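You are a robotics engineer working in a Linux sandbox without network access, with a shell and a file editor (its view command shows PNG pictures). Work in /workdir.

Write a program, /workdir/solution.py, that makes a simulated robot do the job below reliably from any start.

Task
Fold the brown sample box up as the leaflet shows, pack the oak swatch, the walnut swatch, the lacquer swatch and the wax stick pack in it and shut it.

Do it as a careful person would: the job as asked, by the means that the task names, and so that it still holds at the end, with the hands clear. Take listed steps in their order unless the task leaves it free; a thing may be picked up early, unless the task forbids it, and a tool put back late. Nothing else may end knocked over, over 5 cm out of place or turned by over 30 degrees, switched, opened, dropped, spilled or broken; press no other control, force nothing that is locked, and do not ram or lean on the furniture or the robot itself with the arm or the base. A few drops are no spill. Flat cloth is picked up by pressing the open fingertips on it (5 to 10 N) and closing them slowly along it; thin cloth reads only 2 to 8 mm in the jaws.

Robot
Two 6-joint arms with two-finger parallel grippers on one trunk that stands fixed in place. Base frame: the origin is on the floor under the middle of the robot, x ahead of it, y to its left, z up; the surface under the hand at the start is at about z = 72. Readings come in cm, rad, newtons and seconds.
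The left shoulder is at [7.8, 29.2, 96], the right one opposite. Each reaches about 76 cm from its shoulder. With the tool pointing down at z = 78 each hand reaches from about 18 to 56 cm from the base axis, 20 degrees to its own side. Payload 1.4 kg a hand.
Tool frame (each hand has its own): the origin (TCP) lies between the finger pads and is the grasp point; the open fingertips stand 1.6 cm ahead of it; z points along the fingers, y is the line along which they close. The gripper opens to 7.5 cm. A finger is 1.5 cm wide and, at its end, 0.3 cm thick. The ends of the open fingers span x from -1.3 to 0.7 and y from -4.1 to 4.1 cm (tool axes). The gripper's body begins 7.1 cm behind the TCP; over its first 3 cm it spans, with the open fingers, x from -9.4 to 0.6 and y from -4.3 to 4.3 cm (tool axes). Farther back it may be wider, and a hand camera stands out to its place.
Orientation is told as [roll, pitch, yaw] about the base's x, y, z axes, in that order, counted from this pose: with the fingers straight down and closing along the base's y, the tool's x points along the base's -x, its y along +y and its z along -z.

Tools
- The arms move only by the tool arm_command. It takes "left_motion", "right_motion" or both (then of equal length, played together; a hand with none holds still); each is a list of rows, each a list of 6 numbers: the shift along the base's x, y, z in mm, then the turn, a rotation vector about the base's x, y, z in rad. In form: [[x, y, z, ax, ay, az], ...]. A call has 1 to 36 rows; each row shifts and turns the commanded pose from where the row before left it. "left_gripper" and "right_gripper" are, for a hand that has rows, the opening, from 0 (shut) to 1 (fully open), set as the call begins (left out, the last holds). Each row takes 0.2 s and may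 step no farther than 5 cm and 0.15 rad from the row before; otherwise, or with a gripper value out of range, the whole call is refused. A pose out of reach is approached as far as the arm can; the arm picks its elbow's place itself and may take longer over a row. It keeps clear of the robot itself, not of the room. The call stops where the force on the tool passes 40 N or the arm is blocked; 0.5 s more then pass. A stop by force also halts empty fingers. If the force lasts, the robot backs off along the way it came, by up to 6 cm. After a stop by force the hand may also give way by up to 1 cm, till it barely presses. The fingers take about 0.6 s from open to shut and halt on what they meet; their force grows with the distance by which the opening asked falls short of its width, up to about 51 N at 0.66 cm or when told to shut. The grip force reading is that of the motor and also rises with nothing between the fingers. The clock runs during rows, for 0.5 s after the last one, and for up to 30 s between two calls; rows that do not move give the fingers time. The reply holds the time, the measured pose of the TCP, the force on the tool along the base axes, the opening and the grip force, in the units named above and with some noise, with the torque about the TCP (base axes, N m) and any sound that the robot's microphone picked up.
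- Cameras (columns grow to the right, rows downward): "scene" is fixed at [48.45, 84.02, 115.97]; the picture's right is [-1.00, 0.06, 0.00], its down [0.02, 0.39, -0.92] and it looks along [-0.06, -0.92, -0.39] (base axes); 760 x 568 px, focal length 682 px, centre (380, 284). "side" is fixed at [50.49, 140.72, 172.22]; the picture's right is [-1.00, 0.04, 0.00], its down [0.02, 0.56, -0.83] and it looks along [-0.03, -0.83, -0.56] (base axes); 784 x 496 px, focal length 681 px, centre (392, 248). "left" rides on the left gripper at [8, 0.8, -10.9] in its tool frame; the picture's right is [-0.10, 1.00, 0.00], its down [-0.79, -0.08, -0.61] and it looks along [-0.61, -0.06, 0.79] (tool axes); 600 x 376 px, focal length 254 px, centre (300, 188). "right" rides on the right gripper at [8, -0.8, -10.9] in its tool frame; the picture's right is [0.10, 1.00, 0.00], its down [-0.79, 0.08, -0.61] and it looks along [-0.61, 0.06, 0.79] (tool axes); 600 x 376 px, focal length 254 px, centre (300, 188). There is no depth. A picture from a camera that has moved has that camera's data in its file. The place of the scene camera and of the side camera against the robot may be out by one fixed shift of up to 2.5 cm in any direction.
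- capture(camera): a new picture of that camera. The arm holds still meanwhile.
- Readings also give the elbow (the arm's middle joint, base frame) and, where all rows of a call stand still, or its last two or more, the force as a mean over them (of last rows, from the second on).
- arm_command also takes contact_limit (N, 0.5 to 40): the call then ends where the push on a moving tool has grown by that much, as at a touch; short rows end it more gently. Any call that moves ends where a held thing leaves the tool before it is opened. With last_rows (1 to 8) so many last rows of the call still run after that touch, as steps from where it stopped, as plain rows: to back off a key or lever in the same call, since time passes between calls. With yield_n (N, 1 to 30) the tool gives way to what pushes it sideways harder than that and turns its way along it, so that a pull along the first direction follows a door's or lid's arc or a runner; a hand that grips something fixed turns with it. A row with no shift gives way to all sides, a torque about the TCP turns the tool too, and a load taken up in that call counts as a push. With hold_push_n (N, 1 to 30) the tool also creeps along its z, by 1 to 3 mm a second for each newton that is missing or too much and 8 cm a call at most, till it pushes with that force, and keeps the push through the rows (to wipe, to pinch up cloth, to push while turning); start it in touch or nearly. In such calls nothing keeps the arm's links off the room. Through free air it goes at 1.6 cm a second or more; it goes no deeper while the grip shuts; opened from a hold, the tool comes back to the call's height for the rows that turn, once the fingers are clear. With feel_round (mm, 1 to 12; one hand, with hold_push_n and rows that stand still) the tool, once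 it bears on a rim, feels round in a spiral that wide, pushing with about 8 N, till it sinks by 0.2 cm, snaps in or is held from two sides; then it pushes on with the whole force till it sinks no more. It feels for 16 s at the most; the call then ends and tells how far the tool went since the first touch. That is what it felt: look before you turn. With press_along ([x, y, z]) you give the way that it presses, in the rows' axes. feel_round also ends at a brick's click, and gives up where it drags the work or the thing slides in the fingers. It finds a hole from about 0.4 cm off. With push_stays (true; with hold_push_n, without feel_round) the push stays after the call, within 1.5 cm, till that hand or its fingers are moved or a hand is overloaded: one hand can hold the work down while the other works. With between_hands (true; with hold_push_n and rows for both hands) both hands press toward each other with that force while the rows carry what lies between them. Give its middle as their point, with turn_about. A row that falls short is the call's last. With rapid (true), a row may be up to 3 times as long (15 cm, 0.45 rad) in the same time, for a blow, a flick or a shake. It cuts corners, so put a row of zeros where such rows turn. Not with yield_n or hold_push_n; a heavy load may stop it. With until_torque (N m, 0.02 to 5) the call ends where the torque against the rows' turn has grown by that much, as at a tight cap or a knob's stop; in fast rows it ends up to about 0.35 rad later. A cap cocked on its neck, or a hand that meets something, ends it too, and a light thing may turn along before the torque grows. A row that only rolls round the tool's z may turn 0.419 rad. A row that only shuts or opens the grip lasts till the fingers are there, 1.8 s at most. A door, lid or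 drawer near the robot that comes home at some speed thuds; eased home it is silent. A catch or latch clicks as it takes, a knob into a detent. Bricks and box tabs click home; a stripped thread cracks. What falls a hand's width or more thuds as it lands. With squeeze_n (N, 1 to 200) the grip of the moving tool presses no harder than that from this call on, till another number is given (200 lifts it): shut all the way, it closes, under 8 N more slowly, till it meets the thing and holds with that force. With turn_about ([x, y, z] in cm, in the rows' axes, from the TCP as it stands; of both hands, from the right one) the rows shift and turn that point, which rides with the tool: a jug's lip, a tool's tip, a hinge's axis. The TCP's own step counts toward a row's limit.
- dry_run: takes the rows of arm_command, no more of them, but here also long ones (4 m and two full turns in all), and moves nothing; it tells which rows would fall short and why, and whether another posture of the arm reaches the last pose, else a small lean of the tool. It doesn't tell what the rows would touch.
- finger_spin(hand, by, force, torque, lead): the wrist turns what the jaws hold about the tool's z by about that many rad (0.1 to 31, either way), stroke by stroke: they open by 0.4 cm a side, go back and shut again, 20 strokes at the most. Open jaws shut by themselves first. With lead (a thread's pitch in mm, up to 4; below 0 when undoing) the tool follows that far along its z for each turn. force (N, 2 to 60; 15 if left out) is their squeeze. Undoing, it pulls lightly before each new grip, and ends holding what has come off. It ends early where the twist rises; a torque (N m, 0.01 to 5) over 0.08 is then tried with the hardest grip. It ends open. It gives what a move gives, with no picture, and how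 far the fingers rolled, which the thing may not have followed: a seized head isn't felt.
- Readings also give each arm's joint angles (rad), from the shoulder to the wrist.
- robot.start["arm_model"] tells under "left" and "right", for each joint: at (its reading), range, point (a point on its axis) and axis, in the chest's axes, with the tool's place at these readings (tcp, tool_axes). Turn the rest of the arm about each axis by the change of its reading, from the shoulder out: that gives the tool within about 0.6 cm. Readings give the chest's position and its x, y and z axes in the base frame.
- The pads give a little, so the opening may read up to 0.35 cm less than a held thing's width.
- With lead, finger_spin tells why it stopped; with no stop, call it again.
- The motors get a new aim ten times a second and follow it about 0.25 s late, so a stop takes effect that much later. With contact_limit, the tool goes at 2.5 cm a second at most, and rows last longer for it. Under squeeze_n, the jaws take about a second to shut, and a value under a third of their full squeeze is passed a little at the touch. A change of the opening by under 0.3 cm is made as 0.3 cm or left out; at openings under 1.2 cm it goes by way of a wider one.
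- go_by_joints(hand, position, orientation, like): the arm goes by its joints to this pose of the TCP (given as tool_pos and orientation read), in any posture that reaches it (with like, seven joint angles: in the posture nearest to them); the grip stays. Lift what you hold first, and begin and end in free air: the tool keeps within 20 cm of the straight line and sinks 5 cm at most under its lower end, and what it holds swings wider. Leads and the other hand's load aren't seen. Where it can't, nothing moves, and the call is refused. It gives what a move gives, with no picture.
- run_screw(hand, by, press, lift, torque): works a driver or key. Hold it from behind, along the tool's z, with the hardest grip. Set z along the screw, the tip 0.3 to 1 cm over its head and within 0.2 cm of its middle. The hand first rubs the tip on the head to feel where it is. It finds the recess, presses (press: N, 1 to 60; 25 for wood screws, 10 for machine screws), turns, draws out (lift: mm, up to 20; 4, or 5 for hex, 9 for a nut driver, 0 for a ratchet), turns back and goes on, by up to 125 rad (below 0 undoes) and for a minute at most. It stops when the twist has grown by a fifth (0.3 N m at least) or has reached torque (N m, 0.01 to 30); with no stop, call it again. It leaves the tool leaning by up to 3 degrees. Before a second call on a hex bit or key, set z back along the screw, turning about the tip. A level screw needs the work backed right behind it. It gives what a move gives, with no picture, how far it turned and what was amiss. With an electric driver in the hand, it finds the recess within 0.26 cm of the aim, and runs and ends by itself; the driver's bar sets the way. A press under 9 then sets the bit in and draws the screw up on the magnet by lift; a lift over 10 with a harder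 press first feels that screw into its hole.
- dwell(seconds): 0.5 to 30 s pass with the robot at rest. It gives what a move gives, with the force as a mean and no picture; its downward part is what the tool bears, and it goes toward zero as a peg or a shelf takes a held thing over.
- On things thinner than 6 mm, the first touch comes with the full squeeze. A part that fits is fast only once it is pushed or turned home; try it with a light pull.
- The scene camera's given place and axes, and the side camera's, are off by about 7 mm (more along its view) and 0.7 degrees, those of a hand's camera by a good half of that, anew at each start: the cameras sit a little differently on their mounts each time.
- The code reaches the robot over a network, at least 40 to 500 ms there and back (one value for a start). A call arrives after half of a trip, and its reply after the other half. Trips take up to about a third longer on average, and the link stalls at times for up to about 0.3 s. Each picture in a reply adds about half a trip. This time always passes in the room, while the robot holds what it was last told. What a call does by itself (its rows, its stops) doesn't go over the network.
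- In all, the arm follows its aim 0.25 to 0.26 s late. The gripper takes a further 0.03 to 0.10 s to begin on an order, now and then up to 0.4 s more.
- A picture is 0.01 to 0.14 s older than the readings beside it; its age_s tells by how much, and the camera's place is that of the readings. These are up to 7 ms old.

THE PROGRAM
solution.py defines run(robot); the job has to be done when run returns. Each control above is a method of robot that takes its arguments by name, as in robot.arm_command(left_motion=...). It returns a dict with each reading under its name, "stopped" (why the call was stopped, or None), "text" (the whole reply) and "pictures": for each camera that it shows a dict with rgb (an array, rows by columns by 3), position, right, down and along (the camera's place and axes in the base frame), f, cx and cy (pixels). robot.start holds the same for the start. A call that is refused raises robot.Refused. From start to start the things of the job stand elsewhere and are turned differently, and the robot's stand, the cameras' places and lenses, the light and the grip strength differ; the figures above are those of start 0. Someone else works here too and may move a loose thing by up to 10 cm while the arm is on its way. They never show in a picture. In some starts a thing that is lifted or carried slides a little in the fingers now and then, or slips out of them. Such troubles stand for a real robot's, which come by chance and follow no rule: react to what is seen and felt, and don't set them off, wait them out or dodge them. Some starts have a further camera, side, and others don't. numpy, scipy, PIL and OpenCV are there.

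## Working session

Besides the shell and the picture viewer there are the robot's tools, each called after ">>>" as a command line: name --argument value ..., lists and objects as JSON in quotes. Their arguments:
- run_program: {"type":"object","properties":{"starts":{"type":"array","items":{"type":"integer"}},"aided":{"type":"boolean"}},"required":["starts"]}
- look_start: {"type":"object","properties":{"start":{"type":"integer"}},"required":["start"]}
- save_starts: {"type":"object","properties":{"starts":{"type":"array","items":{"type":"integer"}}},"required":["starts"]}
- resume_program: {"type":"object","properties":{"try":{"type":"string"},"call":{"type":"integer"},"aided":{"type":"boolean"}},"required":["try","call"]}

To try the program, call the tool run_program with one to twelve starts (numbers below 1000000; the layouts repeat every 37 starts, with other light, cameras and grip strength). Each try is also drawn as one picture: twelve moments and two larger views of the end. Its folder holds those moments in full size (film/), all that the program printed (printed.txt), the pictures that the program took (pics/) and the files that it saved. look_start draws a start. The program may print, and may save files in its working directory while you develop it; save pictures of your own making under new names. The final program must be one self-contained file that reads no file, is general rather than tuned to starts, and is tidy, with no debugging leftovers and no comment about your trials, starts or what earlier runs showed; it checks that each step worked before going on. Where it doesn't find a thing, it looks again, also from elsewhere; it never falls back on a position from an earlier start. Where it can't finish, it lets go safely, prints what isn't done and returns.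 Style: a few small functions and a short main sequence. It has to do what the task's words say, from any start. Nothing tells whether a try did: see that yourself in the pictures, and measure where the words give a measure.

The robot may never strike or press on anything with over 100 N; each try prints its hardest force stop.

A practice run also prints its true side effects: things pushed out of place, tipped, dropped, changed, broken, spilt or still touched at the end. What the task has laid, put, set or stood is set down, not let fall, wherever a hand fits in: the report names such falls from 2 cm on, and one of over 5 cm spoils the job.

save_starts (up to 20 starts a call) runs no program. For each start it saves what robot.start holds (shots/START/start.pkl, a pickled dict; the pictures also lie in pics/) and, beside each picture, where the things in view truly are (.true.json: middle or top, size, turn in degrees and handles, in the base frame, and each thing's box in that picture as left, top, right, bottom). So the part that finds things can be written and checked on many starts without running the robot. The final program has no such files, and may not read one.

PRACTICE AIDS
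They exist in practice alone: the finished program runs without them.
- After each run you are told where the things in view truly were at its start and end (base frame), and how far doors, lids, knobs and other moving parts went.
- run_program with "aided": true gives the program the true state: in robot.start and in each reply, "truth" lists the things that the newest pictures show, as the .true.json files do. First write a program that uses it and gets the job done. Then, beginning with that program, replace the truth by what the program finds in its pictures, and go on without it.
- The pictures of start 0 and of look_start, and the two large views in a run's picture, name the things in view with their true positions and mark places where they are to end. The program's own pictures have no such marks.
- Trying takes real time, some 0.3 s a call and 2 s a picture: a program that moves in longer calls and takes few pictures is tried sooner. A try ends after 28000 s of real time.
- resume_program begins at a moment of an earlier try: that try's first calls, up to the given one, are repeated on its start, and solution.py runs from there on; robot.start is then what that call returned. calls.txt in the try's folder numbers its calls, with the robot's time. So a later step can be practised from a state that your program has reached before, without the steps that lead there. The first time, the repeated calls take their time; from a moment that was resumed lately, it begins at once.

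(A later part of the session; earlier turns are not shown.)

```bash
cd /workdir; md5sum solution.py; wc -l src/*; cat src/i_main.py; cat src/e_survey.py
```

```text
5e26a6e7a3b629208ace3a31901c77b7  solution.py
    98 src/a_base.py
   149 src/b_model.py
   219 src/c_view.py
   276 src/c_wfind.py
   129 src/d_kin.py
   376 src/e_cell.py
   132 src/e_survey.py
   615 src/f_fold.py
   160 src/g_lid.py
   236 src/h_items.py
   113 src/i_main.py
  2503 total


# ---- The job ----

SIDE_PLACES, INNER_PLACES, WING_PLACES, TUCK_PLACES = (2, -2, 5, -5), (4.7, -4.7, 0), (1.5, 4, -0.5), (0, 3, -3, 5, -5)


def clear_way(cell):
    """Put aside the items that lie where the card is or will be."""
    for name in sorted(cell.items, key=lambda name: cell.items[name][0][0]):
        for _ in range(2):
            if name in cell.items and cdist([cell.items[name][0][:2]], work_area(cell)[:, :2]).min() < 6:
                persist(cell, put_aside, name)


def next_station(cell):
    clear_way(cell)
    (x, y), yaw = cell.stations.pop(0)
    persist(cell, steer, (x + max(6 - cell.table.free[cell.table.cells(vec(x, y))], 0), y), yaw)


def fold_up(cell, name, *how):
    persist(cell, fold_flap, name, *how, unsure=[name])


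def first_side(cell):
    """The side that can be turned farthest where the blank lies; it then serves as a handle."""
    def farthest(name, margin):
        with cell.supposing(margin=margin):
            ways = rolls(cell, Flap({**cell.angles, name: 22}, name), 0, 155, SIDE_PLACES, TILTS)
            if not ways or not plan_pinch(cell, name, SIDE_PLACES):
                return 0
            return ways[0][0] + 30 * bool(plan_pinch(cell, name, SIDE_PLACES, 0.57))

    return max(SIDES, key=lambda name: (farthest(name, cell.margin), farthest(name, -0.05)))


def fold_sides(cell):
    first = first_side(cell)
    for name in sorted(SIDES, key=lambda name: name != first) + [first]:
        fold_up(cell, name, SIDE_PLACES, 85, 92)


def fold_ears(cell):
    for names in (("bearR", "bearL", "fearL"), ("fearR",)):
        next_station(cell)
        for name in names:
            persist(cell, fold_ear, name, unsure=[name])


def fold_front(cell):
    if not cell.locked:
        fold_flap(cell, "inner", INNER_PLACES, 66, 84)
        if cell.angles["front"] < 15:
            lift_front(cell)
        close_front(cell)


def fold_lid(cell):
    """Fold the lid's flaps, mend those that the work on the others has bent back, and raise the lid."""
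    fold_up(cell, "wingL", WING_PLACES, 88, 95)
    next_station(cell)
    fold_up(cell, "tuck", TUCK_PLACES, 72, 78)
    fold_up(cell, "wingR", WING_PLACES, 88, 95)
    for _ in range(3):
        persist(cell, inspect, 14, "tuck", "wingR", "wingL", "bearR", "bearL")
        seen = dict(cell.angles)
        for name in ("bearR", "bearL"):
            persist(cell, fold_ear, name, 77, unsure=[name])
        fold_up(cell, "tuck", TUCK_PLACES, 70, 78)
        for name in ("wingR", "wingL"):
            fold_up(cell, name, WING_PLACES, 85, 95)
        if cell.angles == seen:
            break
    persist(cell, raise_lid, unsure=["back", "lid"])


def pack_all(cell):
    """Pack the items; any that is then not seen in the box is sought on the table."""
    for _ in range(3):
        for name in ITEMS:
            persist(cell, pack, name, tries=6)
        unseen = {name: cell.packed.pop(name) for name in look_inside(cell, persist(cell, inspect, 0))}
        if unseen:
            recover(cell)
        cell.packed.update({name: place for name, place in unseen.items() if name not in cell.items and name not in cell.packed})
        if not cell.items:
            return
    raise Failed("the items do not stay in the box")


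STEPS = {"find the box and the items": partial(persist, step=survey, tries=2),
         "make room round the box": clear_way,
         "fold up the sides": fold_sides,
         "fold in the ears": fold_ears,
         "fold up and lock the front wall": partial(persist, step=fold_front, unsure=["front", "inner"]),
         "fold the lid's flaps": fold_lid,
         "pack the swatches and the wax stick pack": pack_all,
         "shut the lid": partial(persist, step=shut_lid, unsure=["back", "lid"])}


def run(robot):
    cell, to_do = Cell(robot), list(STEPS)
    try:
        for name, step in STEPS.items():
            step(cell)
            to_do.remove(name)
        print("The box is folded, packed and shut.")
    except (Failed, robot.Refused, ValueError, LookupError) as reason:
        print(f"Stopped: {reason}. Not done: {'; '.join(to_do)}.")
        let_go_safely(cell)
    with suppress(Failed):
        cell.park()
# ---- Looking over the whole table ----

LOOKOUTS = {"right": ((31, -30, 145), (32, -16, 200), (36, -38, 190), (30, -16, 140)),
            "left": ((31, 28, 190), (33, 12, 165), (30, 16, 220), (36, 38, 140))}


def overview(cell, rounds):
    """Pictures from high up, with each hand at its lookouts, and of the fixed camera; all in the box frame."""
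    views = []
    for k in rounds:
        for hand in (cell.left, cell.right):
            x, y, turn = LOOKOUTS[hand.name][k]
            hand.travel(hand.to_box((vec(x, y, TABLE + 30), tool_axes(leaning(heading(turn), 8), heading(turn)))), 7.5 * (k % 2))
        views += [cell.left.view(), cell.right.view()]
    return views + [View(cell.robot.capture(camera="scene")["pictures"]["scene"]).enter(cell.origin, cell.turn)]


def locate_box(cell, views, reach, swing):
    """Find the box within this reach and turn of where it was. Returns the views that show it, fitted to it."""
    vague = [name for name in HINGES if cell.doubts.get(name, 0) > 5]
    spot, yaw, views = find_box(views, cell.angles, reach, np.arange(-swing, swing, 5), vague)
    cell.origin, cell.turn, cell.just_surveyed = cell.in_base(spot), cell.turn @ turn_z(yaw), True
    for pair in (("back", "lid"), ("front", "inner")):
        if all(cell.doubts.get(name, 0) > 20 for name in pair):
            scan_pair(views, cell.angles, *pair)
    for name in vague:
        scan_hinge(views, cell.angles, name, cell.doubts[name])
        cell.doubts[name] = 12
    for view in views:
        fit_view(view, cell.angles, np.zeros(3), vec(1, 1, 1, 1, 1, 1), {}, (4, 3))
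    note("located", cell.robot.n, len(views), cell.origin[:2], cell.yaw, box_error(cell), angs(cell.angles), "TRUE", angs(true_angles()))  # dev
    return views


def seek_box(cell, reach, swing):
    """Find the box from the first lookouts, or else from the others."""
    try:
        return locate_box(cell, overview(cell, (0, 1)), reach, swing)
    except Lost:
        return locate_box(cell, overview(cell, (2, 3)), 45, 180)


def locate_items(cell, views):
    """Find the items that are still to be packed, first near where they were. Returns whether all are in view."""
    seen = True
    for name in [name for name in ITEMS if name not in cell.packed]:
        place = name in cell.items and find_item(views, cell.angles, name, cell.item(name)[0], 12)
        place = place or find_item(views, cell.angles, name, np.zeros(3), 65)
        if place and (not cell.table.free.any() or cell.table.near(cell.in_base(place[0]))):
            cell.note_item(name, place)
        else:
            seen = False
    note("items", seen, *[f"{name[:3]} {fmt(spot[:2].round(1))}" for name, (spot, _) in cell.items.items()])  # dev
    return seen


def seek_items(cell, views):
    if not locate_items(cell, views):
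        locate_items(cell, views + overview(cell, (2, 3)))


def survey(cell):
    """Find the box and the items, and map the table round them."""
    views = seek_box(cell, 45, 180)
    for view in views:
        if view.hand:
            view.hand.twist = view.hand.errors(view)[1]
    seek_items(cell, views)
    covered = [card_points(cell.angles)] + [plane(cell.item(name)[0], 3, 0.7).reshape(-1, 3) for name in cell.items]
    cell.table.measure(views, cell.origin, cell.turn, np.concatenate(covered))
    cell.note_item(None, None)


def inspect(cell, y, *hinges):
    """Look down on the box's middle line, at this y, and measure these hinges. Returns the view."""
    for hand, lean, swing in product((cell.right, cell.left), (8, 18, 28), (0, 30, -30)):
        toward = turn_z(swing) @ hand.toward_shoulder(y * Y)
        pose = vec(0, y, 17) + toward, tool_axes(leaning(toward, lean), toward)
        if hand.reaches([pose]):
            cell.other(hand).park()
            hand.travel(pose, 7.5)
            return hand.look(0.4, **dict.fromkeys(hinges, 8))
    raise Failed("no hand can look down on the box")


def look_inside(cell, view):
    """Note the items that a view shows in the box. Returns the names of those that it does not."""
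    places = {name: find_packed(view, cell.angles, name) for name in ITEMS if name not in cell.items}
    cell.packed.update({name: place for name, place in places.items() if place})
    return [name for name in ITEMS if not places.get(name)]


def let_go_safely(cell):
    """Put down what the hands hold, open them and draw them back from whatever they touch."""
    for hand in (cell.left, cell.right):
        with suppress(Failed):
            while hand.loaded and hand.aim[0][2] > max(hand.pose[0][2] - 0.8, 0):
                hand.move([(hand.aim[0] - 0.7 * Z, hand.aim[1])], settle=1, carrying=True)
        if hand.pose[0][2] < 22:
            with suppress(Failed):
                hand.relax()
                hand.move([hand.aim], min(hand.width + 2.5, 7.5), settle=2, squeeze_n=200)
            hand.back_off(6)


def recover(cell, *unsure):
    """After a mishap: let go, and find the box, these hinges and the items anew."""
    let_go_safely(cell)
    cell.doubt(**dict.fromkeys(unsure, 35))
    cell.park()
    views = seek_box(cell, 20, 50)
    if cell.locked and len(cell.items) + len(cell.packed) < len(ITEMS):
        with suppress(Failed):
            look_inside(cell, inspect(cell, 0))
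    seek_items(cell, views)


def persist(cell, step, *args, unsure=(), tries=4):
    """Do a step; after a mishap look anew and do it again. An item that was merely moved counts for less."""
    while True:
        try:
            done, cell.stalls = step(cell, *args), 0
            return done
        except Failed as reason:
            cell.stalls += isinstance(reason, FellShort)
            note("!!! FAILED", cell.robot.n, step.__name__, *map(str, args), str(reason))  # dev
            tries -= 0.4 if isinstance(reason, Moved) else 1
            if tries <= 0:
                raise
            if not isinstance(reason, Moved):
                with suppress(Failed):
                    recover(cell, *unsure)
```

```bash
cd /workdir; cat src/h_items.py
```

```text
# ---- The items ----
# A grip is (turn from the item's x axis toward which the hand leans, lean, camera side, shift toward the near end).

GRIPS = [(turn, lean, side, 0) for lean, side in ((12, 1), (22, 1), (0, 1), (30, 1), (36, 1), (42, 1), (12, -1), (22, -1))
         for turn in (90, 270, 0, 180)]
FAR_GRIPS = [(turn + sign * skew, lean, 1, short) for lean, skew, short in (
    (46, 0, 1.2), (46, 14, 1.2), (48, 0, 2.1), (48, 26, 0.8), (51, 0, 2.3), (51, 14, 1.8), (53, 0, 2.6), (53, 16, 2.3))
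    for turn in (90, 270, 0, 180) for sign in ((1, -1) if skew else (1,))]
PLACES_IN_BOX = [vec(x, y, CARD) for y in (3.3, -2.6) for x in (-3.2, 3.2)]


def gripping(place, grip, lift=0.0):
    """The pose that holds an item which lies at this place, or this far above it."""
    (spot, yaw), (turn, lean, side, short) = place, grip
    toward = heading(yaw + turn)
    height = 0.35 + lean / 120 + max(lean - 48, 0) / 9
    return spot + (height + lift) * Z + (short - lean / 60) * toward, tool_axes(leaning(toward, lean), side * toward)


def held_width(name, grip):
    return ITEMS[name][abs(wrap(grip[0], 180)) < 45]


def item_points(name, place):
    return np.mgrid[-0.5:0.51:0.125, -0.5:0.51:0.125, 0.5:1.1:0.5].reshape(3, -1).T * ITEMS[name] @ turn_z(place[1]).T + place[0]


def can_work_at(hand, place, grip, width, solid):
    path = [gripping(place, grip, lift) for lift in (0, 3, 7)]
    return hand.reaches(path, width) and not any(hand_meets(pose, width, solid, 0.2 if grip[1] < 48 else -0.2) for pose in path)


def between_fingers(pose, points):
    """Whether the open fingers would close on any of the points."""
    x, y, z = ((points - pose[0]) @ pose[1]).T
    return ((np.abs(y) < 3.9) & (np.abs(z + 4) < 4) & (x < 0.6) & (x > 0.8 * z - 0.6)).any()


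def solid_points(cell, but):
    """Points of the standing card and of all the items but one."""
    solid = np.concatenate([card_points(cell.angles, ["floor"])] + [item_points(*packed) for packed in cell.packed.items()]
                           + [item_points(other, cell.item(other)) for other in cell.items if other != but])
    return solid[solid[:, 2] > 0.6]


def plan_carry(cell, name, goals, grips=GRIPS):
    """A hand, a grip, and a few of the goals (lists of places, the best first) that suit both ends of the way."""
    solid = solid_points(cell, name)

    def suited(hand, grip, goal):
        return next(((spot, toward - grip[0]) for spot, toward in goal if can_work_at(
            hand, (spot, toward - grip[0]), grip, held_width(name, grip) + 1.1 if spot[2] > 0.1 else 7.5, solid)), None)

    with cell.table.ignoring_items():
        grips = [grip for grip in grips if not between_fingers(gripping(cell.item(name), grip), solid)]
        ways = [(hand, grip) for grip, hand in product(grips, (cell.left, cell.right))
                if can_work_at(hand, cell.item(name), grip, 7.5, solid)]
        ways.sort(key=lambda way: cell.tried[name, way[0].name, way[1]] + cell.tried[name, way[1][1]])
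        for hand, grip in (way for goal, way in product(goals, ways) if suited(*way, goal)):
            places = []
            for goal in goals:
                if len(places) < 3 and all(np.linalg.norm(goal[0][0] - spot) > 5 for spot, _ in places):
                    places += filter(None, [suited(hand, grip, goal)])
            return hand, grip, places


def sight_item(hand, name, reach):
    """Look for an item where it was, or else within a reach. Returns its place, with the height that the hand's readings give it."""
    cell, view = hand.cell, hand.view()
    spot, yaw = cell.item(name)
    *found, fill = fit_item(view, name, spot, hidden_parts(view, cell.angles), yaw)
    if fill < 0.4 or np.linalg.norm(found[0] - spot) > 4:
        found = find_item([view], cell.angles, name, spot, reach, yaw)
    note("  sight", cell.robot.n, name, found and (found[0] - spot).round(1), found and wrap(found[1] - yaw, 180), fill)  # dev
    if not found or not cell.table.near(cell.in_base(found[0])):
        raise Lost(f"the {name} is not where it was")
    found = found[0], yaw + wrap(found[1] - yaw, 180)
    cell.note_item(name, found)
    if np.linalg.norm((found[0] - spot)[:2]) > 3.5 or abs(found[1] - yaw) > 15:
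        raise Moved(f"the {name} was moved")
    return found


def close_in(hand, name, grip):
    """Bring the open hand near an item, looking twice on the way. Returns the item's place."""
    def backed(place, back, up):
        tip, axes = gripping(place, grip)
        return tip - back * axes[:, 2] + up * Z, axes

    try:
        hand.travel(backed(hand.cell.item(name), 4.5, 3), 7.5)
        spot, yaw = sight_item(hand, name, 14)
        hand.move([backed((spot * vec(1, 1, 0.8), yaw), 2, 1.8)], step=1.5)
        hand.trim(0.3)
        return sight_item(hand, name, 10)
    except (Lost, FellShort) as reason:
        hand.cell.tried[(name, grip[1]) if isinstance(reason, Lost) else (name, hand.name, grip)] += 1
        raise


def pick_up(hand, name, grip):
    place = close_in(hand, name, grip)
    if between_fingers(gripping(hand.cell.item(name), grip), solid_points(hand.cell, name)):
        raise Moved(f"the {name} lies too near to something else")
    with suppress(FellShort):
        hand.move([gripping(place, grip, 1.8)], step=0.8)
        hand.trim(0.2)
    with suppress(FellShort):
        hand.move([gripping(place, grip, -0.1)], step=0.5, settle=1)
    hand.move([hand.aim], 0, squeeze_n=11, settle=7)
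    where(hand, "picked", "-")  # dev
    note("  miss", hand.pose[0] - gripping(place, grip)[0], hand.reading("joint angles")[3])  # dev
    if not ITEMS[name][0] - 0.55 < hand.width < ITEMS[name][1] + 0.35 + abs(wrap(grip[0], 90)) / 16:
        hand.cell.tried[name, hand.name, grip] += 1
        raise Failed(f"the fingers missed the {name}")
    hand.cell.note_item(name, None)
    tip, axes = gripping(place, grip, 4)
    hand.move([(tip - grip[3] * axes[:, 2], axes)], step=1, carrying=True)


def bring_over(hand, grip, place, into_box):
    """Bring the held item to just above a place. Returns whether nothing lies in its way there."""
    hand.travel(gripping(place, grip, 7 if into_box else 4), load=True)
    if into_box:
        with suppress(Lost):
            hand.look(0.3)
    for lift in (5.5, 2.8) if into_box else (2.8,):
        hand.move([gripping(place, grip, lift)], step=0.8, carrying=True)
        hand.trim(0.25)
    hand.move([gripping(place, grip, 0.6)], step=0.5, settle=1, carrying=True)
    where(hand, "over", "-")  # dev
    return hand.pose[0][2] < hand.aim[0][2] + 0.7


def slide_in_box(cell, place, grip):
    """How far an item can be slid toward the back; that makes room for the next one and for the tuck flap."""
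    if place[0][1] > 0:
        return 1.3
    row_behind = any(spot[1] > 0 and spot[0] * place[0][0] > 0 for spot, _ in cell.packed.values())
    return row_behind * (1.3 - 0.6 * abs(gripping(place, grip)[1][1, 1]))


def set_down(hand, name, grip, place, into_box):
    """Lower the held item and let go."""
    width, slide = hand.width, into_box and slide_in_box(hand.cell, place, grip)
    place = place[0] + slide * Y, place[1]
    hand.move([gripping(place, grip, 0.6), gripping(place, grip, -0.5)], step=0.4, settle=1, carrying=True)
    where(hand, "set", "-"), note("  lies", truth_item(hand.cell, name))  # dev
    if not hand.loaded:
        raise Slipped(f"the {name} left the fingers")
    hand.move([gripping(place, grip, -0.1)], width + 1.2 if into_box else 7.5, settle=2, squeeze_n=200)
    place = place[0] - 0.25 * slide * Y, place[1] + 90 * (abs(width - held_width(name, grip)) > 0.65 + abs(wrap(grip[0], 90)) / 16)
    if into_box:
        hand.cell.packed[name] = place
    else:
        hand.cell.note_item(name, place)
    tip, axes = hand.aim
    hand.move([(tip + 2.5 * Z - 0.8 * Y * into_box, axes), (tip + 7 * Z - 1.3 * Y * into_box, axes)], step=1.2)


def carry(cell, name, way, into_box):
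    """Take an item to the first of its places that proves to be free."""
    hand, grip, places = way
    note("--- carry", name, hand.name, *grip, *places[0], len(places))  # dev
    cell.other(hand).park()
    pick_up(hand, name, grip)
    if into_box:
        places = [(spot + outward * vec(0.8 * np.sign(spot[0]), -1.2 * (spot[1] < 0), 0), yaw)
                  for spot, yaw in places for outward in (0, 1)]
    for place in places:
        if bring_over(hand, grip, place, into_box) or place is places[-1]:
            return set_down(hand, name, grip, place, into_box)
        note("  blocked place")  # dev
        hand.move([gripping(place, grip, 7)], step=1, carrying=True)


def plan_pack(cell, name):
    free = [spot for spot in PLACES_IN_BOX if all(np.linalg.norm(spot - other) > 3.5 for other, _ in cell.packed.values())]
    return plan_carry(cell, name, [[(spot + shift, toward) for shift in (0, 0.3 * Y, -0.3 * X * np.sign(spot[0]))
                                    for toward in (-90, 90, 0, 180)] for spot in free])


def work_area(cell):
    """Points (base frame) that the card covers now or will cover at the stations ahead."""
    walls = card_points({**cell.angles, **SQUARE})[::7]
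    return np.concatenate([cell.in_base(card_points(cell.angles)[::7])]
                          + [walls @ turn_z(yaw).T + vec(*spot, TABLE) for spot, yaw in cell.stations])


def spare_places(cell, name):
    """Places on the table, the best first, that are out of the way and easy to reach; each with the way to a shoulder."""
    table, spots, found = cell.table, Table.GRID[::3, ::3].reshape(-1, 3) + TABLE * Z, []
    others = [spot for spot, _ in cell.items.values()]
    spots = spots[(table.free[table.cells(spots)] > 4.5) & (table.clear[table.cells(spots)] > 6) & (spots[:, 0] > 28)]
    room = np.minimum(cdist(spots[:, :2], work_area(cell)[:, :2]).min(1) - 7.5, cdist(spots, others).min(1) - 8.5)
    for hand in (cell.left, cell.right):
        reach = np.linalg.norm((spots - hand.arm.points[0])[:, :2], axis=1)
        cost = np.abs(reach - 47) + 0.2 * np.linalg.norm(spots - cell.items[name][0], axis=1) - 2 * np.minimum(room, 5)
        found += [(cost[k], (spots[k] - cell.origin) @ cell.turn * vec(1, 1, 0), hand)
                  for k in np.argsort(cost) if room[k] > 0 and reach[k] < 63][:25]
    return [(spot, bearing(hand.toward_shoulder(spot))) for _, spot, hand in sorted(found, key=lambda way: way[0])]


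def plan_aside(cell, name):
    """A way to take an item to where it is out of the way and easy to take; a far one is taken by its near end."""
    goals = [[place] for place in spare_places(cell, name)]
    for grips, bend in ((GRIPS, 0.55), (FAR_GRIPS, 0.7), (FAR_GRIPS, 0.5), (FAR_GRIPS, 0.3), (FAR_GRIPS, 0.1)):
        with cell.stretching(bend):
            way = plan_carry(cell, name, goals, grips)
        if way:
            return way


def put_aside(cell, name):
    """Move an item out of the way, or else another one that hinders the hand from taking it."""
    spot = cell.item(name)[0]
    apart = {other: (other != name) * np.linalg.norm(cell.item(other)[0] - spot - 9 * cell.left.toward_shoulder(spot))
             for other in cell.items}
    for moved in sorted((other for other in apart if apart[other] < 15), key=apart.get):
        way = plan_aside(cell, moved)
        if way:
            return carry(cell, moved, way, False)
    raise Failed(f"the {name} is out of reach")


def pack(cell, name):
    if name in cell.packed:
        return
    if name not in cell.items:
        raise Lost(f"the {name} is not to be seen")
    for _ in range(5):
        way = plan_pack(cell, name)
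        if way:
            return carry(cell, name, way, True)
        put_aside(cell, name)
    raise Failed(f"the {name} cannot be brought into the box")
```

```bash
cd /workdir; cat src/c_wfind.py; sed -n 560,700p runs/078_start99/calls.txt | cut -c1-200
```

```text
# ---- Finding things on the table; the views' frame has its z = 0 on the table ----

ITEMS = {"oak swatch": (4.5, 5.5, 1.9), "walnut swatch": (4.5, 5.5, 1.9), "lacquer swatch": (4.5, 5.5, 1.9),
         "wax stick pack": (4.0, 5.6, 1.8)}
CORNERS = np.array(list(product((-0.5, 0.5), (-0.5, 0.5), (0, 1))))
FACES = np.array([(1, 5, 7, 3), (0, 4, 5, 1), (4, 6, 7, 5), (6, 2, 3, 7), (2, 0, 1, 3)])
NEIGHBOURS = np.array([(1, 2, 3, 4), (-1, 2, 0, 4), (-1, 3, 0, 1), (-1, 4, 0, 2), (-1, 1, 0, 3)])


def plane(middle, reach, step, z=0.0):
    """A square grid of points round a place."""
    ticks = np.arange(-int(reach / step), int(reach / step) + 1) * step
    return np.stack(np.meshgrid(ticks + middle[0], ticks + middle[1], [z], indexing="ij"), -1)[:, :, 0]


def disc(radius):
    return (np.linalg.norm(plane((0, 0), radius, 1), axis=2) <= radius).astype(np.uint8)


def card_stencil(points, eye):
    """What the card covers of the table, on a 1 cm grid, as seen from the eye."""
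    shadow = eye + (points - eye) * (eye[2] / np.maximum(eye[2] - points[:, 2], 5))[:, None]
    cells = np.clip(np.round(shadow[:, :2]).astype(int) + 40, 0, 80)
    stencil = np.zeros((81, 81), np.uint8)
    stencil[cells[:, 0], cells[:, 1]] = 1
    return cv2.morphologyEx(stencil, cv2.MORPH_CLOSE, np.ones((2, 2)), anchor=(0, 0))


def search_box(views, angles, reach, yaws):
    """The places and headings, the best first, at which the card covers what is brown and leaves the table free."""
    grid, points, found = plane((0, 0), reach + 40, 1), card_points(angles), []
    evidence = [view.flat(view.card_or_table, grid).astype(np.float32) for view in views]
    for yaw in yaws:
        score = 0
        for view, seen in zip(views, evidence):
            stencil = card_stencil(points @ turn_z(yaw).T, view.eye)
            score = score + cv2.matchTemplate(seen, (2.0 * stencil - cv2.dilate(stencil, disc(3))).astype(np.float32), cv2.TM_CCORR)
        found.append((score.max(), vec(*np.unravel_index(score.argmax(), score.shape), reach) - reach, yaw))
    return [way[1:] for way in sorted(found, key=lambda way: -way[0])]


def fitted_share(counts):
    good, total = np.sum(list(counts.values()), 0)
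    return good / (total + 10)


def borne_out(counts, hinge):
    """Whether a fit found the edges of the panels that turn with a hinge."""
    good, total = CARRIED[hinge] @ np.array([counts[name] for name in NAMES])
    return good >= max(8, 0.6 * total)


def register(view, angles, reach, swing, unsure=()):
    """Search round the view's frame for the box, and move the view into the box's true frame."""
    spot, yaw = search_box([view], angles, reach, np.arange(-swing, swing + 1, 4))[0]
    view.enter(spot, turn_z(yaw))
    return fit_view(view, angles, np.zeros(3), vec(2, 2, 1.5, 3, 3, 4), {}, (16, 10, 6, 4, 3), unsure)


def item_signs(view, name, grid):
    """How clearly, at each point of a 0.5 cm grid, a patch of the item's colour stands free on the table."""
    def mean(image, kernel):
        return cv2.filter2D(view.flat(image, grid).astype(np.float32), -1, kernel / kernel.sum())

    signs = mean(view.shares[name], disc(4)) * mean(view.shares["table"], disc(11) - np.pad(disc(8), 3))
    return signs * (0.3 + 0.7 * ramp(mean(ramp(view.tints[1], 0.05, 0.12), disc(7)), 0, 0.04)) if "wax" in name else signs


def item_colour(view, name, spot, scale, hidden):
    """How surely each pixel belongs to the item, judged against the table near it; a swatch's label is left open."""
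    warmth, green, shade = view.tints
    table = (np.linalg.norm(np.indices(hidden.shape).T - view.pixels(spot), axis=2).T < 8 * scale) & (np.abs(warmth) < 0.05)
    warmth, glare = warmth - np.median(np.r_[0, warmth[table]]), ramp(shade - np.median(np.r_[0, shade[table]]), 0.04, 0.16)
    paper = ramp(warmth, 0.01, 0.07) * ramp(warmth, 0.4, 0.3)
    if "wax" in name:
        own = np.maximum(paper, ramp(green, 0.04, 0.1))
    elif "lacquer" in name:
        blue = ramp(warmth, -0.025, -0.13 - 0.2 * ramp(shade, -0.1, -0.5))
        own = np.maximum(blue, 0.65 * glare * ramp(warmth, 0.04, 0.01))
    else:
        own = np.maximum(ramp(warmth, 0.05, 0.25), ramp(shade, -0.5, -0.9) * (warmth > -0.03) * ("walnut" in name))
    own = (own * ~hidden).astype(np.float32)
    label = cv2.dilate(own, disc(int(1.3 * scale))) * np.maximum(paper * ramp(shade, -0.4, -0.2), glare) * ("swatch" in name)
    return cv2.morphologyEx(np.maximum(own, 0.55 * label), cv2.MORPH_CLOSE, disc(int(0.5 * scale)))


def item_match(view, name, poses, gain, open_view, reach):
    """For poses (foot and heading) of an item: its area in the picture, the gain over it, and how its edges follow steps in colour."""
    turns = Rotation.from_rotvec(np.outer(poses[:, 3], Z), degrees=True).as_matrix()
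    corners = view.pixels(CORNERS * ITEMS[name] @ turns.transpose(0, 2, 1) + poses[:, None, :3])
    faces, ticks = corners[:, FACES], np.linspace(0.06, 0.94, 8)
    one, two = faces[:, :, 2] - faces[:, :, 0], faces[:, :, 3] - faces[:, :, 1]
    areas = np.maximum(one[..., 1] * two[..., 0] - one[..., 0] * two[..., 1], 0) / 2
    blend = np.array([[(1 - u) * (1 - v), u * (1 - v), u * v, (1 - u) * v] for u, v in product(ticks, ticks)])
    along = np.roll(faces, -1, 2) - faces
    points, across = faces[..., None, :] + ticks[:, None] * along[..., None, :], reach * unit(along[..., None, ::-1] * vec(1, -1))
    steps = np.linalg.norm(probe(view.contrasts, points + across) - probe(view.contrasts, points - across), axis=-1)
    shown = (areas > 0)[..., None] * (1 - 0.5 * (areas > 0)[:, NEIGHBOURS] * (NEIGHBOURS >= 0))
    edges = (shown * np.linalg.norm(along, axis=-1)
             * ((np.tanh(steps / 0.3) - 0.5) * probe(open_view, points)[..., 0]).mean(-1)).sum((1, 2))
    return areas.sum(1), (areas * probe(gain, blend @ faces).mean((-1, -2))).sum(1), edges


def fit_item(view, name, spot, hidden, yaw=None):
    """The item's foot and heading that best fill its patch in the picture and follow its edges, and how well they fill it.

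    Where the heading is about known, the item's height against the view is left freer.
    """
    scale, sight, rise = view.f / np.linalg.norm(spot - view.eye), unit(spot - view.eye), 0.15 if yaw is None else 0.8
    gain, random = (2 * item_colour(view, name, spot, scale, hidden) - 1) * ~hidden, np.random.default_rng(0)
    gain = np.where(view.rgb.min(2) > 245, np.maximum(gain, 0), gain)
    spread = np.array([[1.5, 0, 0, 0], [0, 1.5, 0, 0], [*sight * 1.5 * rise / max(-sight[2], 0.3), 0], [0, 0, 0, 12]])
    poses = np.array([vec(*spot, (yaw or 0) + swing) + random.normal(size=(120, 4)) @ spread
                      for swing in (0, 0, 30, 60, 90, 120, 150)])
    for reach in np.geomspace(0.5, 0.05, 22):
        match = item_match(view, name, poses.reshape(-1, 4), gain, 1 - hidden.astype(np.float32), max(reach * scale, 1.2))
        area, filled, edges = np.reshape(match, (3, *poses.shape[:2]))
        scales = view.f / np.linalg.norm(poses[..., :3] - view.eye, axis=2)
        costs = 0.5 * (poses[..., 2] / rise) ** 2 - filled / (scale * scales) - 1.2 * edges / scales
        costs += 100 * (np.abs(poses[..., 2]) > 2.7 * rise) + 100 * (np.linalg.norm(poses[..., :3] - spot, axis=2) > 5)
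        costs += 0 if yaw is None else 4 * np.sin(np.radians(poses[..., 3] - yaw)) ** 2
        best, at = np.take_along_axis(poses, np.argsort(costs)[:, :16, None], 1), np.unravel_index(costs.argmin(), costs.shape)
        found = poses[at][:3], poses[at][3], filled[at] / max(area[at], 1)
        steps = 0.27 * random.normal(size=(104, 16)) @ (best - best.mean(1, keepdims=True))
        steps += reach * random.normal(size=(104, 4)) * random.random((104, 1)) @ spread
        poses = np.concatenate([best, best[:, random.integers(0, 5, 104)] + steps], 1)
    return found


def robot_parts(view):
    """The pixels of the black parts that reach into the picture from below."""
    _, labels = cv2.connectedComponents((view.tints[2] < -1.05).astype(np.uint8))
    return cv2.dilate(np.isin(labels, labels[-1][labels[-1] > 0]).astype(np.uint8), disc(3))


def hidden_parts(view, angles):
    """The pixels in which the card or the robot's black parts stand."""
    return cv2.dilate(card_mask(view, angles), disc(3)) | robot_parts(view) > 0


def find_item(views, angles, name, middle, reach, about=None):
    """The item's foot and heading, from the view that shows it best; None if none does. A wide search asks for more proof."""
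    grid = plane(middle, reach, 0.5, 1.5)
    away = np.linalg.norm(grid - middle, axis=2)
    signs = np.array([item_signs(view, name, grid) for view in views]) * (away < reach + 2)
    total = sum(cv2.dilate(sign, disc(2)) + 0.3 * sign for sign in signs ** 4) * (1 - away / (3 * reach))
    for _ in range(3):
        apart, found = np.linalg.norm(grid - grid[np.unravel_index(total.argmax(), total.shape)], axis=2), []
        total, near = total * (apart > 6), signs * (apart < 2)
        for view, sign in zip(views, near):
            if sign.max() > 0.3 and near.max() > 0.55 * (reach > 20):
                spot, yaw, fill = fit_item(view, name, grid[np.unravel_index(sign.argmax(), sign.shape)] * vec(1, 1, 0),
                                           hidden_parts(view, angles), about)
                if fill > 0.25:
                    found.append((sign.max() * fill * (view.f / np.linalg.norm(spot - view.eye)) ** 0.3, spot, yaw))
        if found:
            return max(found, key=lambda way: way[0])[1:]


def find_packed(view, angles, name):
    """The item's foot and heading in the box, or None; the items' tops are cooler or less green than the card."""
    card, grid = (card_mask(view, angles) > 0) & (robot_parts(view) == 0), plane((0, 0), 7.5, 0.25, 2.2)
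    warmth, green = (tint - np.median(tint[card]) for tint in view.tints[:2])
    top = view.flat(view.shares[name] * np.maximum(ramp(green, -0.012, -0.03), ramp(warmth, -0.15, -0.3)), grid)
    found = []
    for yaw in range(0, 180, 15):
        shape = (np.abs(plane((0, 0), 3.75, 0.25) @ turn_z(yaw)) < vec(*ITEMS[name]) / 2).all(2)
        filled = cv2.filter2D(top, -1, shape / shape.sum(), borderType=cv2.BORDER_CONSTANT)
        found.append((filled.max(), vec(*grid[np.unravel_index(filled.argmax(), filled.shape)][:2], CARD), yaw))
    fill, spot, yaw = max(found, key=lambda way: way[0])
    note("  inside", name, fill, spot, yaw)  # dev
    return (spot, yaw) if fill > 0.36 else None


def find_box(views, angles, reach, yaws, unsure=()):
    """The box's place and heading in the views' frame, and those views that show it, moved into the box's frame."""
    ways, found = search_box(views, angles, reach, yaws), []
    for spot, yaw in [ways[0]] + [way for way in ways if abs(wrap(way[1] - ways[0][1])) > 90][:1]:
        moved = [copy(view).enter(spot, turn_z(yaw)) for view in views]
        shares = np.array([fitted_share(register(view, angles, 5, 8, unsure)) for view in moved])
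        found.append((shares.sum(),
                      [(old, new) for old, new, share in zip(views, moved, shares) if share > max(0.4, shares.max() - 0.35)], yaw))
    _, pairs, yaw = max(found, key=lambda way: way[0])
    if not pairs:
        raise Lost("the box was not found")
    steadiest = [pair for pair in pairs if not pair[0].hand] or pairs
    yaw += np.median([wrap(bearing(old.axes @ new.axes[0]) - yaw) for old, new in steadiest])
    return np.median([old.eye - turn_z(yaw) @ new.eye for old, new in pairs], 0) * vec(1, 1, 0), yaw, [new for _, new in pairs]


class Table:
    """A map, in the base frame, of where the table top is free and where something stands on it."""
    GRID = plane((45, 0), 75, 1)

    def __init__(self):
        self.free = self.clear = self.room = self.heights = self.fixed = np.zeros(self.GRID.shape[:2])

    def measure(self, views, origin, turn, covered):
        """Make the map from views in the box's frame; the table counts as free under the covered points."""
        grid = (self.GRID - origin * vec(1, 1, 0)) @ turn
        votes = 0
        for view in views:
            shown = view.flat(1.0 - robot_parts(view), grid) > 0.9
            votes = votes + shown * (ramp(view.flat(view.shares["table"], grid), 0.3, 0.7) - 0.4)
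        seen = cv2.morphologyEx((votes > 0.05).astype(np.uint8), cv2.MORPH_OPEN, disc(1))
        cells = self.cells(covered @ turn.T + origin)
        seen = cv2.morphologyEx(seen | cv2.dilate(self.marked(cells), disc(1)), cv2.MORPH_CLOSE, disc(2))
        labels = cv2.connectedComponents(seen)[1]
        seen = labels == labels[self.cells(origin)]
        taken = ~seen & (np.cumsum(seen, 0) > 12)
        self.free = distance_transform_edt(seen)
        self.clear = distance_transform_edt(~taken) - distance_transform_edt(taken)
        self.fixed = np.clip(6 * (1.5 - self.clear), 0, 28)

    def lay_out(self, spots):
        """Enter the items that lie at these spots."""
        apart = np.min([np.linalg.norm((self.GRID - spot)[..., :2], axis=2) for spot in [*spots, -999 * X]], 0)
        self.heights, self.room = np.maximum(self.fixed, 2.8 * (apart < 4.2)), np.minimum(self.clear, apart - 5.5)

    @contextmanager
    def ignoring_items(self):
        heights, self.heights = self.heights, self.fixed
        try:
            yield
        finally:
            self.heights = heights

    def near(self, spot):
        """Whether a spot lies on the table or at its very edge."""
        return self.free[self.cells(plane(spot, 3, 1))].any()

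    def meets(self, points):
        """Which of these points lie in something that stands on the table."""
        heights = self.heights[self.cells(points)]
        return (heights > 0) & (points[..., 2] < TABLE + heights)

    def cells(self, points):
        cells = np.clip(np.round(points[..., :2] - self.GRID[0, 0, :2]).astype(int), 0, len(self.GRID) - 1)
        return cells[..., 0], cells[..., 1]

    def marked(self, cells):
        marks = np.zeros(self.GRID.shape[:2], np.uint8)
        marks[cells] = 1
        return marks


def fit_hinges(view, angles, tip, spread, doubts, vague):
    """Fit a view without the vague hinges, then seek those that it shows, then fit all together."""
    counts = fit_view(view, angles, tip, spread, {}, (24, 16, 10, 6, 4), vague)
    for name in vague:
        good, total = counts[name]
        if doubts[name] > 5 or good < 0.7 * total - 2:
            scan_hinge([view], angles, name, doubts[name], 120 * (doubts[name] > 5 and good < 0.4 * total))
    return fit_view(view, angles, tip, spread / 2, {name: min(doubts[name], 6) for name in doubts}, (8, 6, 4, 3))


def fit_close(view, angles, tip, slid, doubts):
    """Fit a hand camera's view and the hinges in doubt to the box, in up to three ways.

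    Returns the best fit's view and angles, and how many of each panel's edge points it found.
    """
    spread, fits = vec(0.5 + slid, 0.5 + slid, 0.5, 2, 2, 3 + 2 * slid), []
    for least, reach in ((5, 0), (0, 0), (0, 6)):
        moved, found = copy(view), dict(angles)
        if reach:
            spot, yaw = search_box([view], angles, reach, range(-12, 13, 4))[0]
            moved.enter(spot, turn_z(yaw))
        counts = fit_hinges(moved, found, tip, spread, doubts, [name for name in HINGES if doubts.get(name, 0) > least])
        cost = surprise(np.linalg.norm(moved.eye - view.eye), 0.7 + slid)
        cost += sum(surprise(found[name] - angles[name], doubts[name]) for name in doubts)
        fits.append((support(moved, found, 1) - cost, moved, found, counts))
        if fitted_share(counts) > 0.8:
            break
    return max(fits, key=lambda fit: fit[0])[1:]


560 1452.5 s arm_command
561 1454.1 s arm_command
562 1456.2 s arm_command
563 1458.3 s arm_command
564 1459.9 s arm_command
565 1490.6 s dwell
566 1493.1 s arm_command
567 1494.5 s arm_command
568 1496.0 s arm_command
569 1501.1 s arm_command
570 1503.5 s arm_command
571 1508.5 s arm_command
572 1511.2 s arm_command
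573 1511.4 s capture
574 1515.0 s arm_command
575 1519.2 s arm_command
576 1519.4 s capture
577 1521.5 s arm_command
578 1522.4 s arm_command
579 1522.7 s capture
580 1524.7 s arm_command
581 1525.7 s arm_command
582 1527.4 s arm_command
583 1531.2 s arm_command
584 1532.9 s arm_command
585 1540.2 s arm_command
586 1540.4 s capture
587 1543.5 s arm_command
588 1545.1 s arm_command
589 1546.0 s arm_command
590 1547.0 s arm_command
591 1549.0 s arm_command
592 1551.3 s arm_command
593 1552.7 s arm_command
594 1554.8 s arm_command
595 1561.1 s arm_command
596 1561.3 s capture
597 1563.2 s arm_command
598 1563.5 s capture
599 1565.7 s arm_command
600 1566.6 s arm_command
601 1568.3 s arm_command
602 1572.7 s arm_command
603 1574.5 s arm_command
604 1582.5 s arm_command
605 1584.2 s arm_command
606 1584.5 s capture
607 1587.2 s arm_command
608 1588.7 s arm_command
609 1589.6 s arm_command
610 1591.6 s arm_command
611 1594.0 s arm_command
612 1595.3 s arm_command
613 1597.5 s arm_command
614 1603.8 s arm_command
615 1604.0 s capture
616 1606.1 s arm_command
617 1607.1 s arm_command
618 1607.3 s capture
619 1609.4 s arm_command
620 1611.2 s arm_command
621 1614.7 s arm_command
622 1616.5 s arm_command
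623 1624.6 s arm_command
624 1627.9 s arm_command
625 1628.1 s capture
626 1630.2 s arm_command
627 1631.2 s arm_command
628 1632.7 s arm_command
629 1634.6 s arm_command
630 1637.0 s arm_command
631 1638.3 s arm_command
632 1640.5 s arm_command
633 1645.8 s arm_command
634 1648.9 s arm_command
635 1649.2 s capture
636 1651.2 s arm_command
637 1651.5 s capture
638 1653.4 s arm_command
639 1655.2 s arm_command
640 1659.9 s arm_command
641 1662.2 s arm_command
642 1665.0 s arm_command
643 1666.1 s arm_command
644 1667.6 s arm_command
645 1669.2 s arm_command
646 1672.4 s arm_command
647 1674.8 s arm_command
648 1678.2 s arm_command
649 1678.4 s capture
650 1678.8 s capture
651 1681.2 s arm_command
652 1684.7 s arm_command
653 1684.9 s capture
654 1685.3 s capture
655 1685.7 s capture
656 1689.8 s arm_command
657 1691.7 s arm_command
658 1691.9 s capture
659 1693.5 s arm_command
660 1693.7 s capture
661 1697.2 s arm_command
662 1700.8 s arm_command
663 1701.1 s capture
664 1703.2 s arm_command
665 1704.1 s arm_command
666 1705.7 s arm_command
667 1709.4 s arm_command
668 1710.6 s arm_command
669 1714.2 s arm_command
670 1718.3 s arm_command
671 1718.5 s capture
672 1724.4 s arm_command
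673 1725.8 s arm_command
674 1726.8 s arm_command
675 1728.5 s arm_command
676 1730.5 s arm_command
677 1732.4 s arm_command
678 1734.4 s arm_command
679 1736.2 s arm_command
680 1738.0 s arm_command
681 1739.5 s arm_command
682 1741.0 s arm_command
683 1742.6 s arm_command
684 1743.9 s arm_command
685 1745.2 s arm_command
686 1746.6 s arm_command
687 1748.5 s arm_command
688 1750.1 s arm_command
689 1752.8 s arm_command
690 1754.8 s arm_command
691 1785.6 s dwell
692 1790.2 s arm_command
693 1790.4 s capture
694 1794.8 s arm_command
695 1798.4 s arm_command
```

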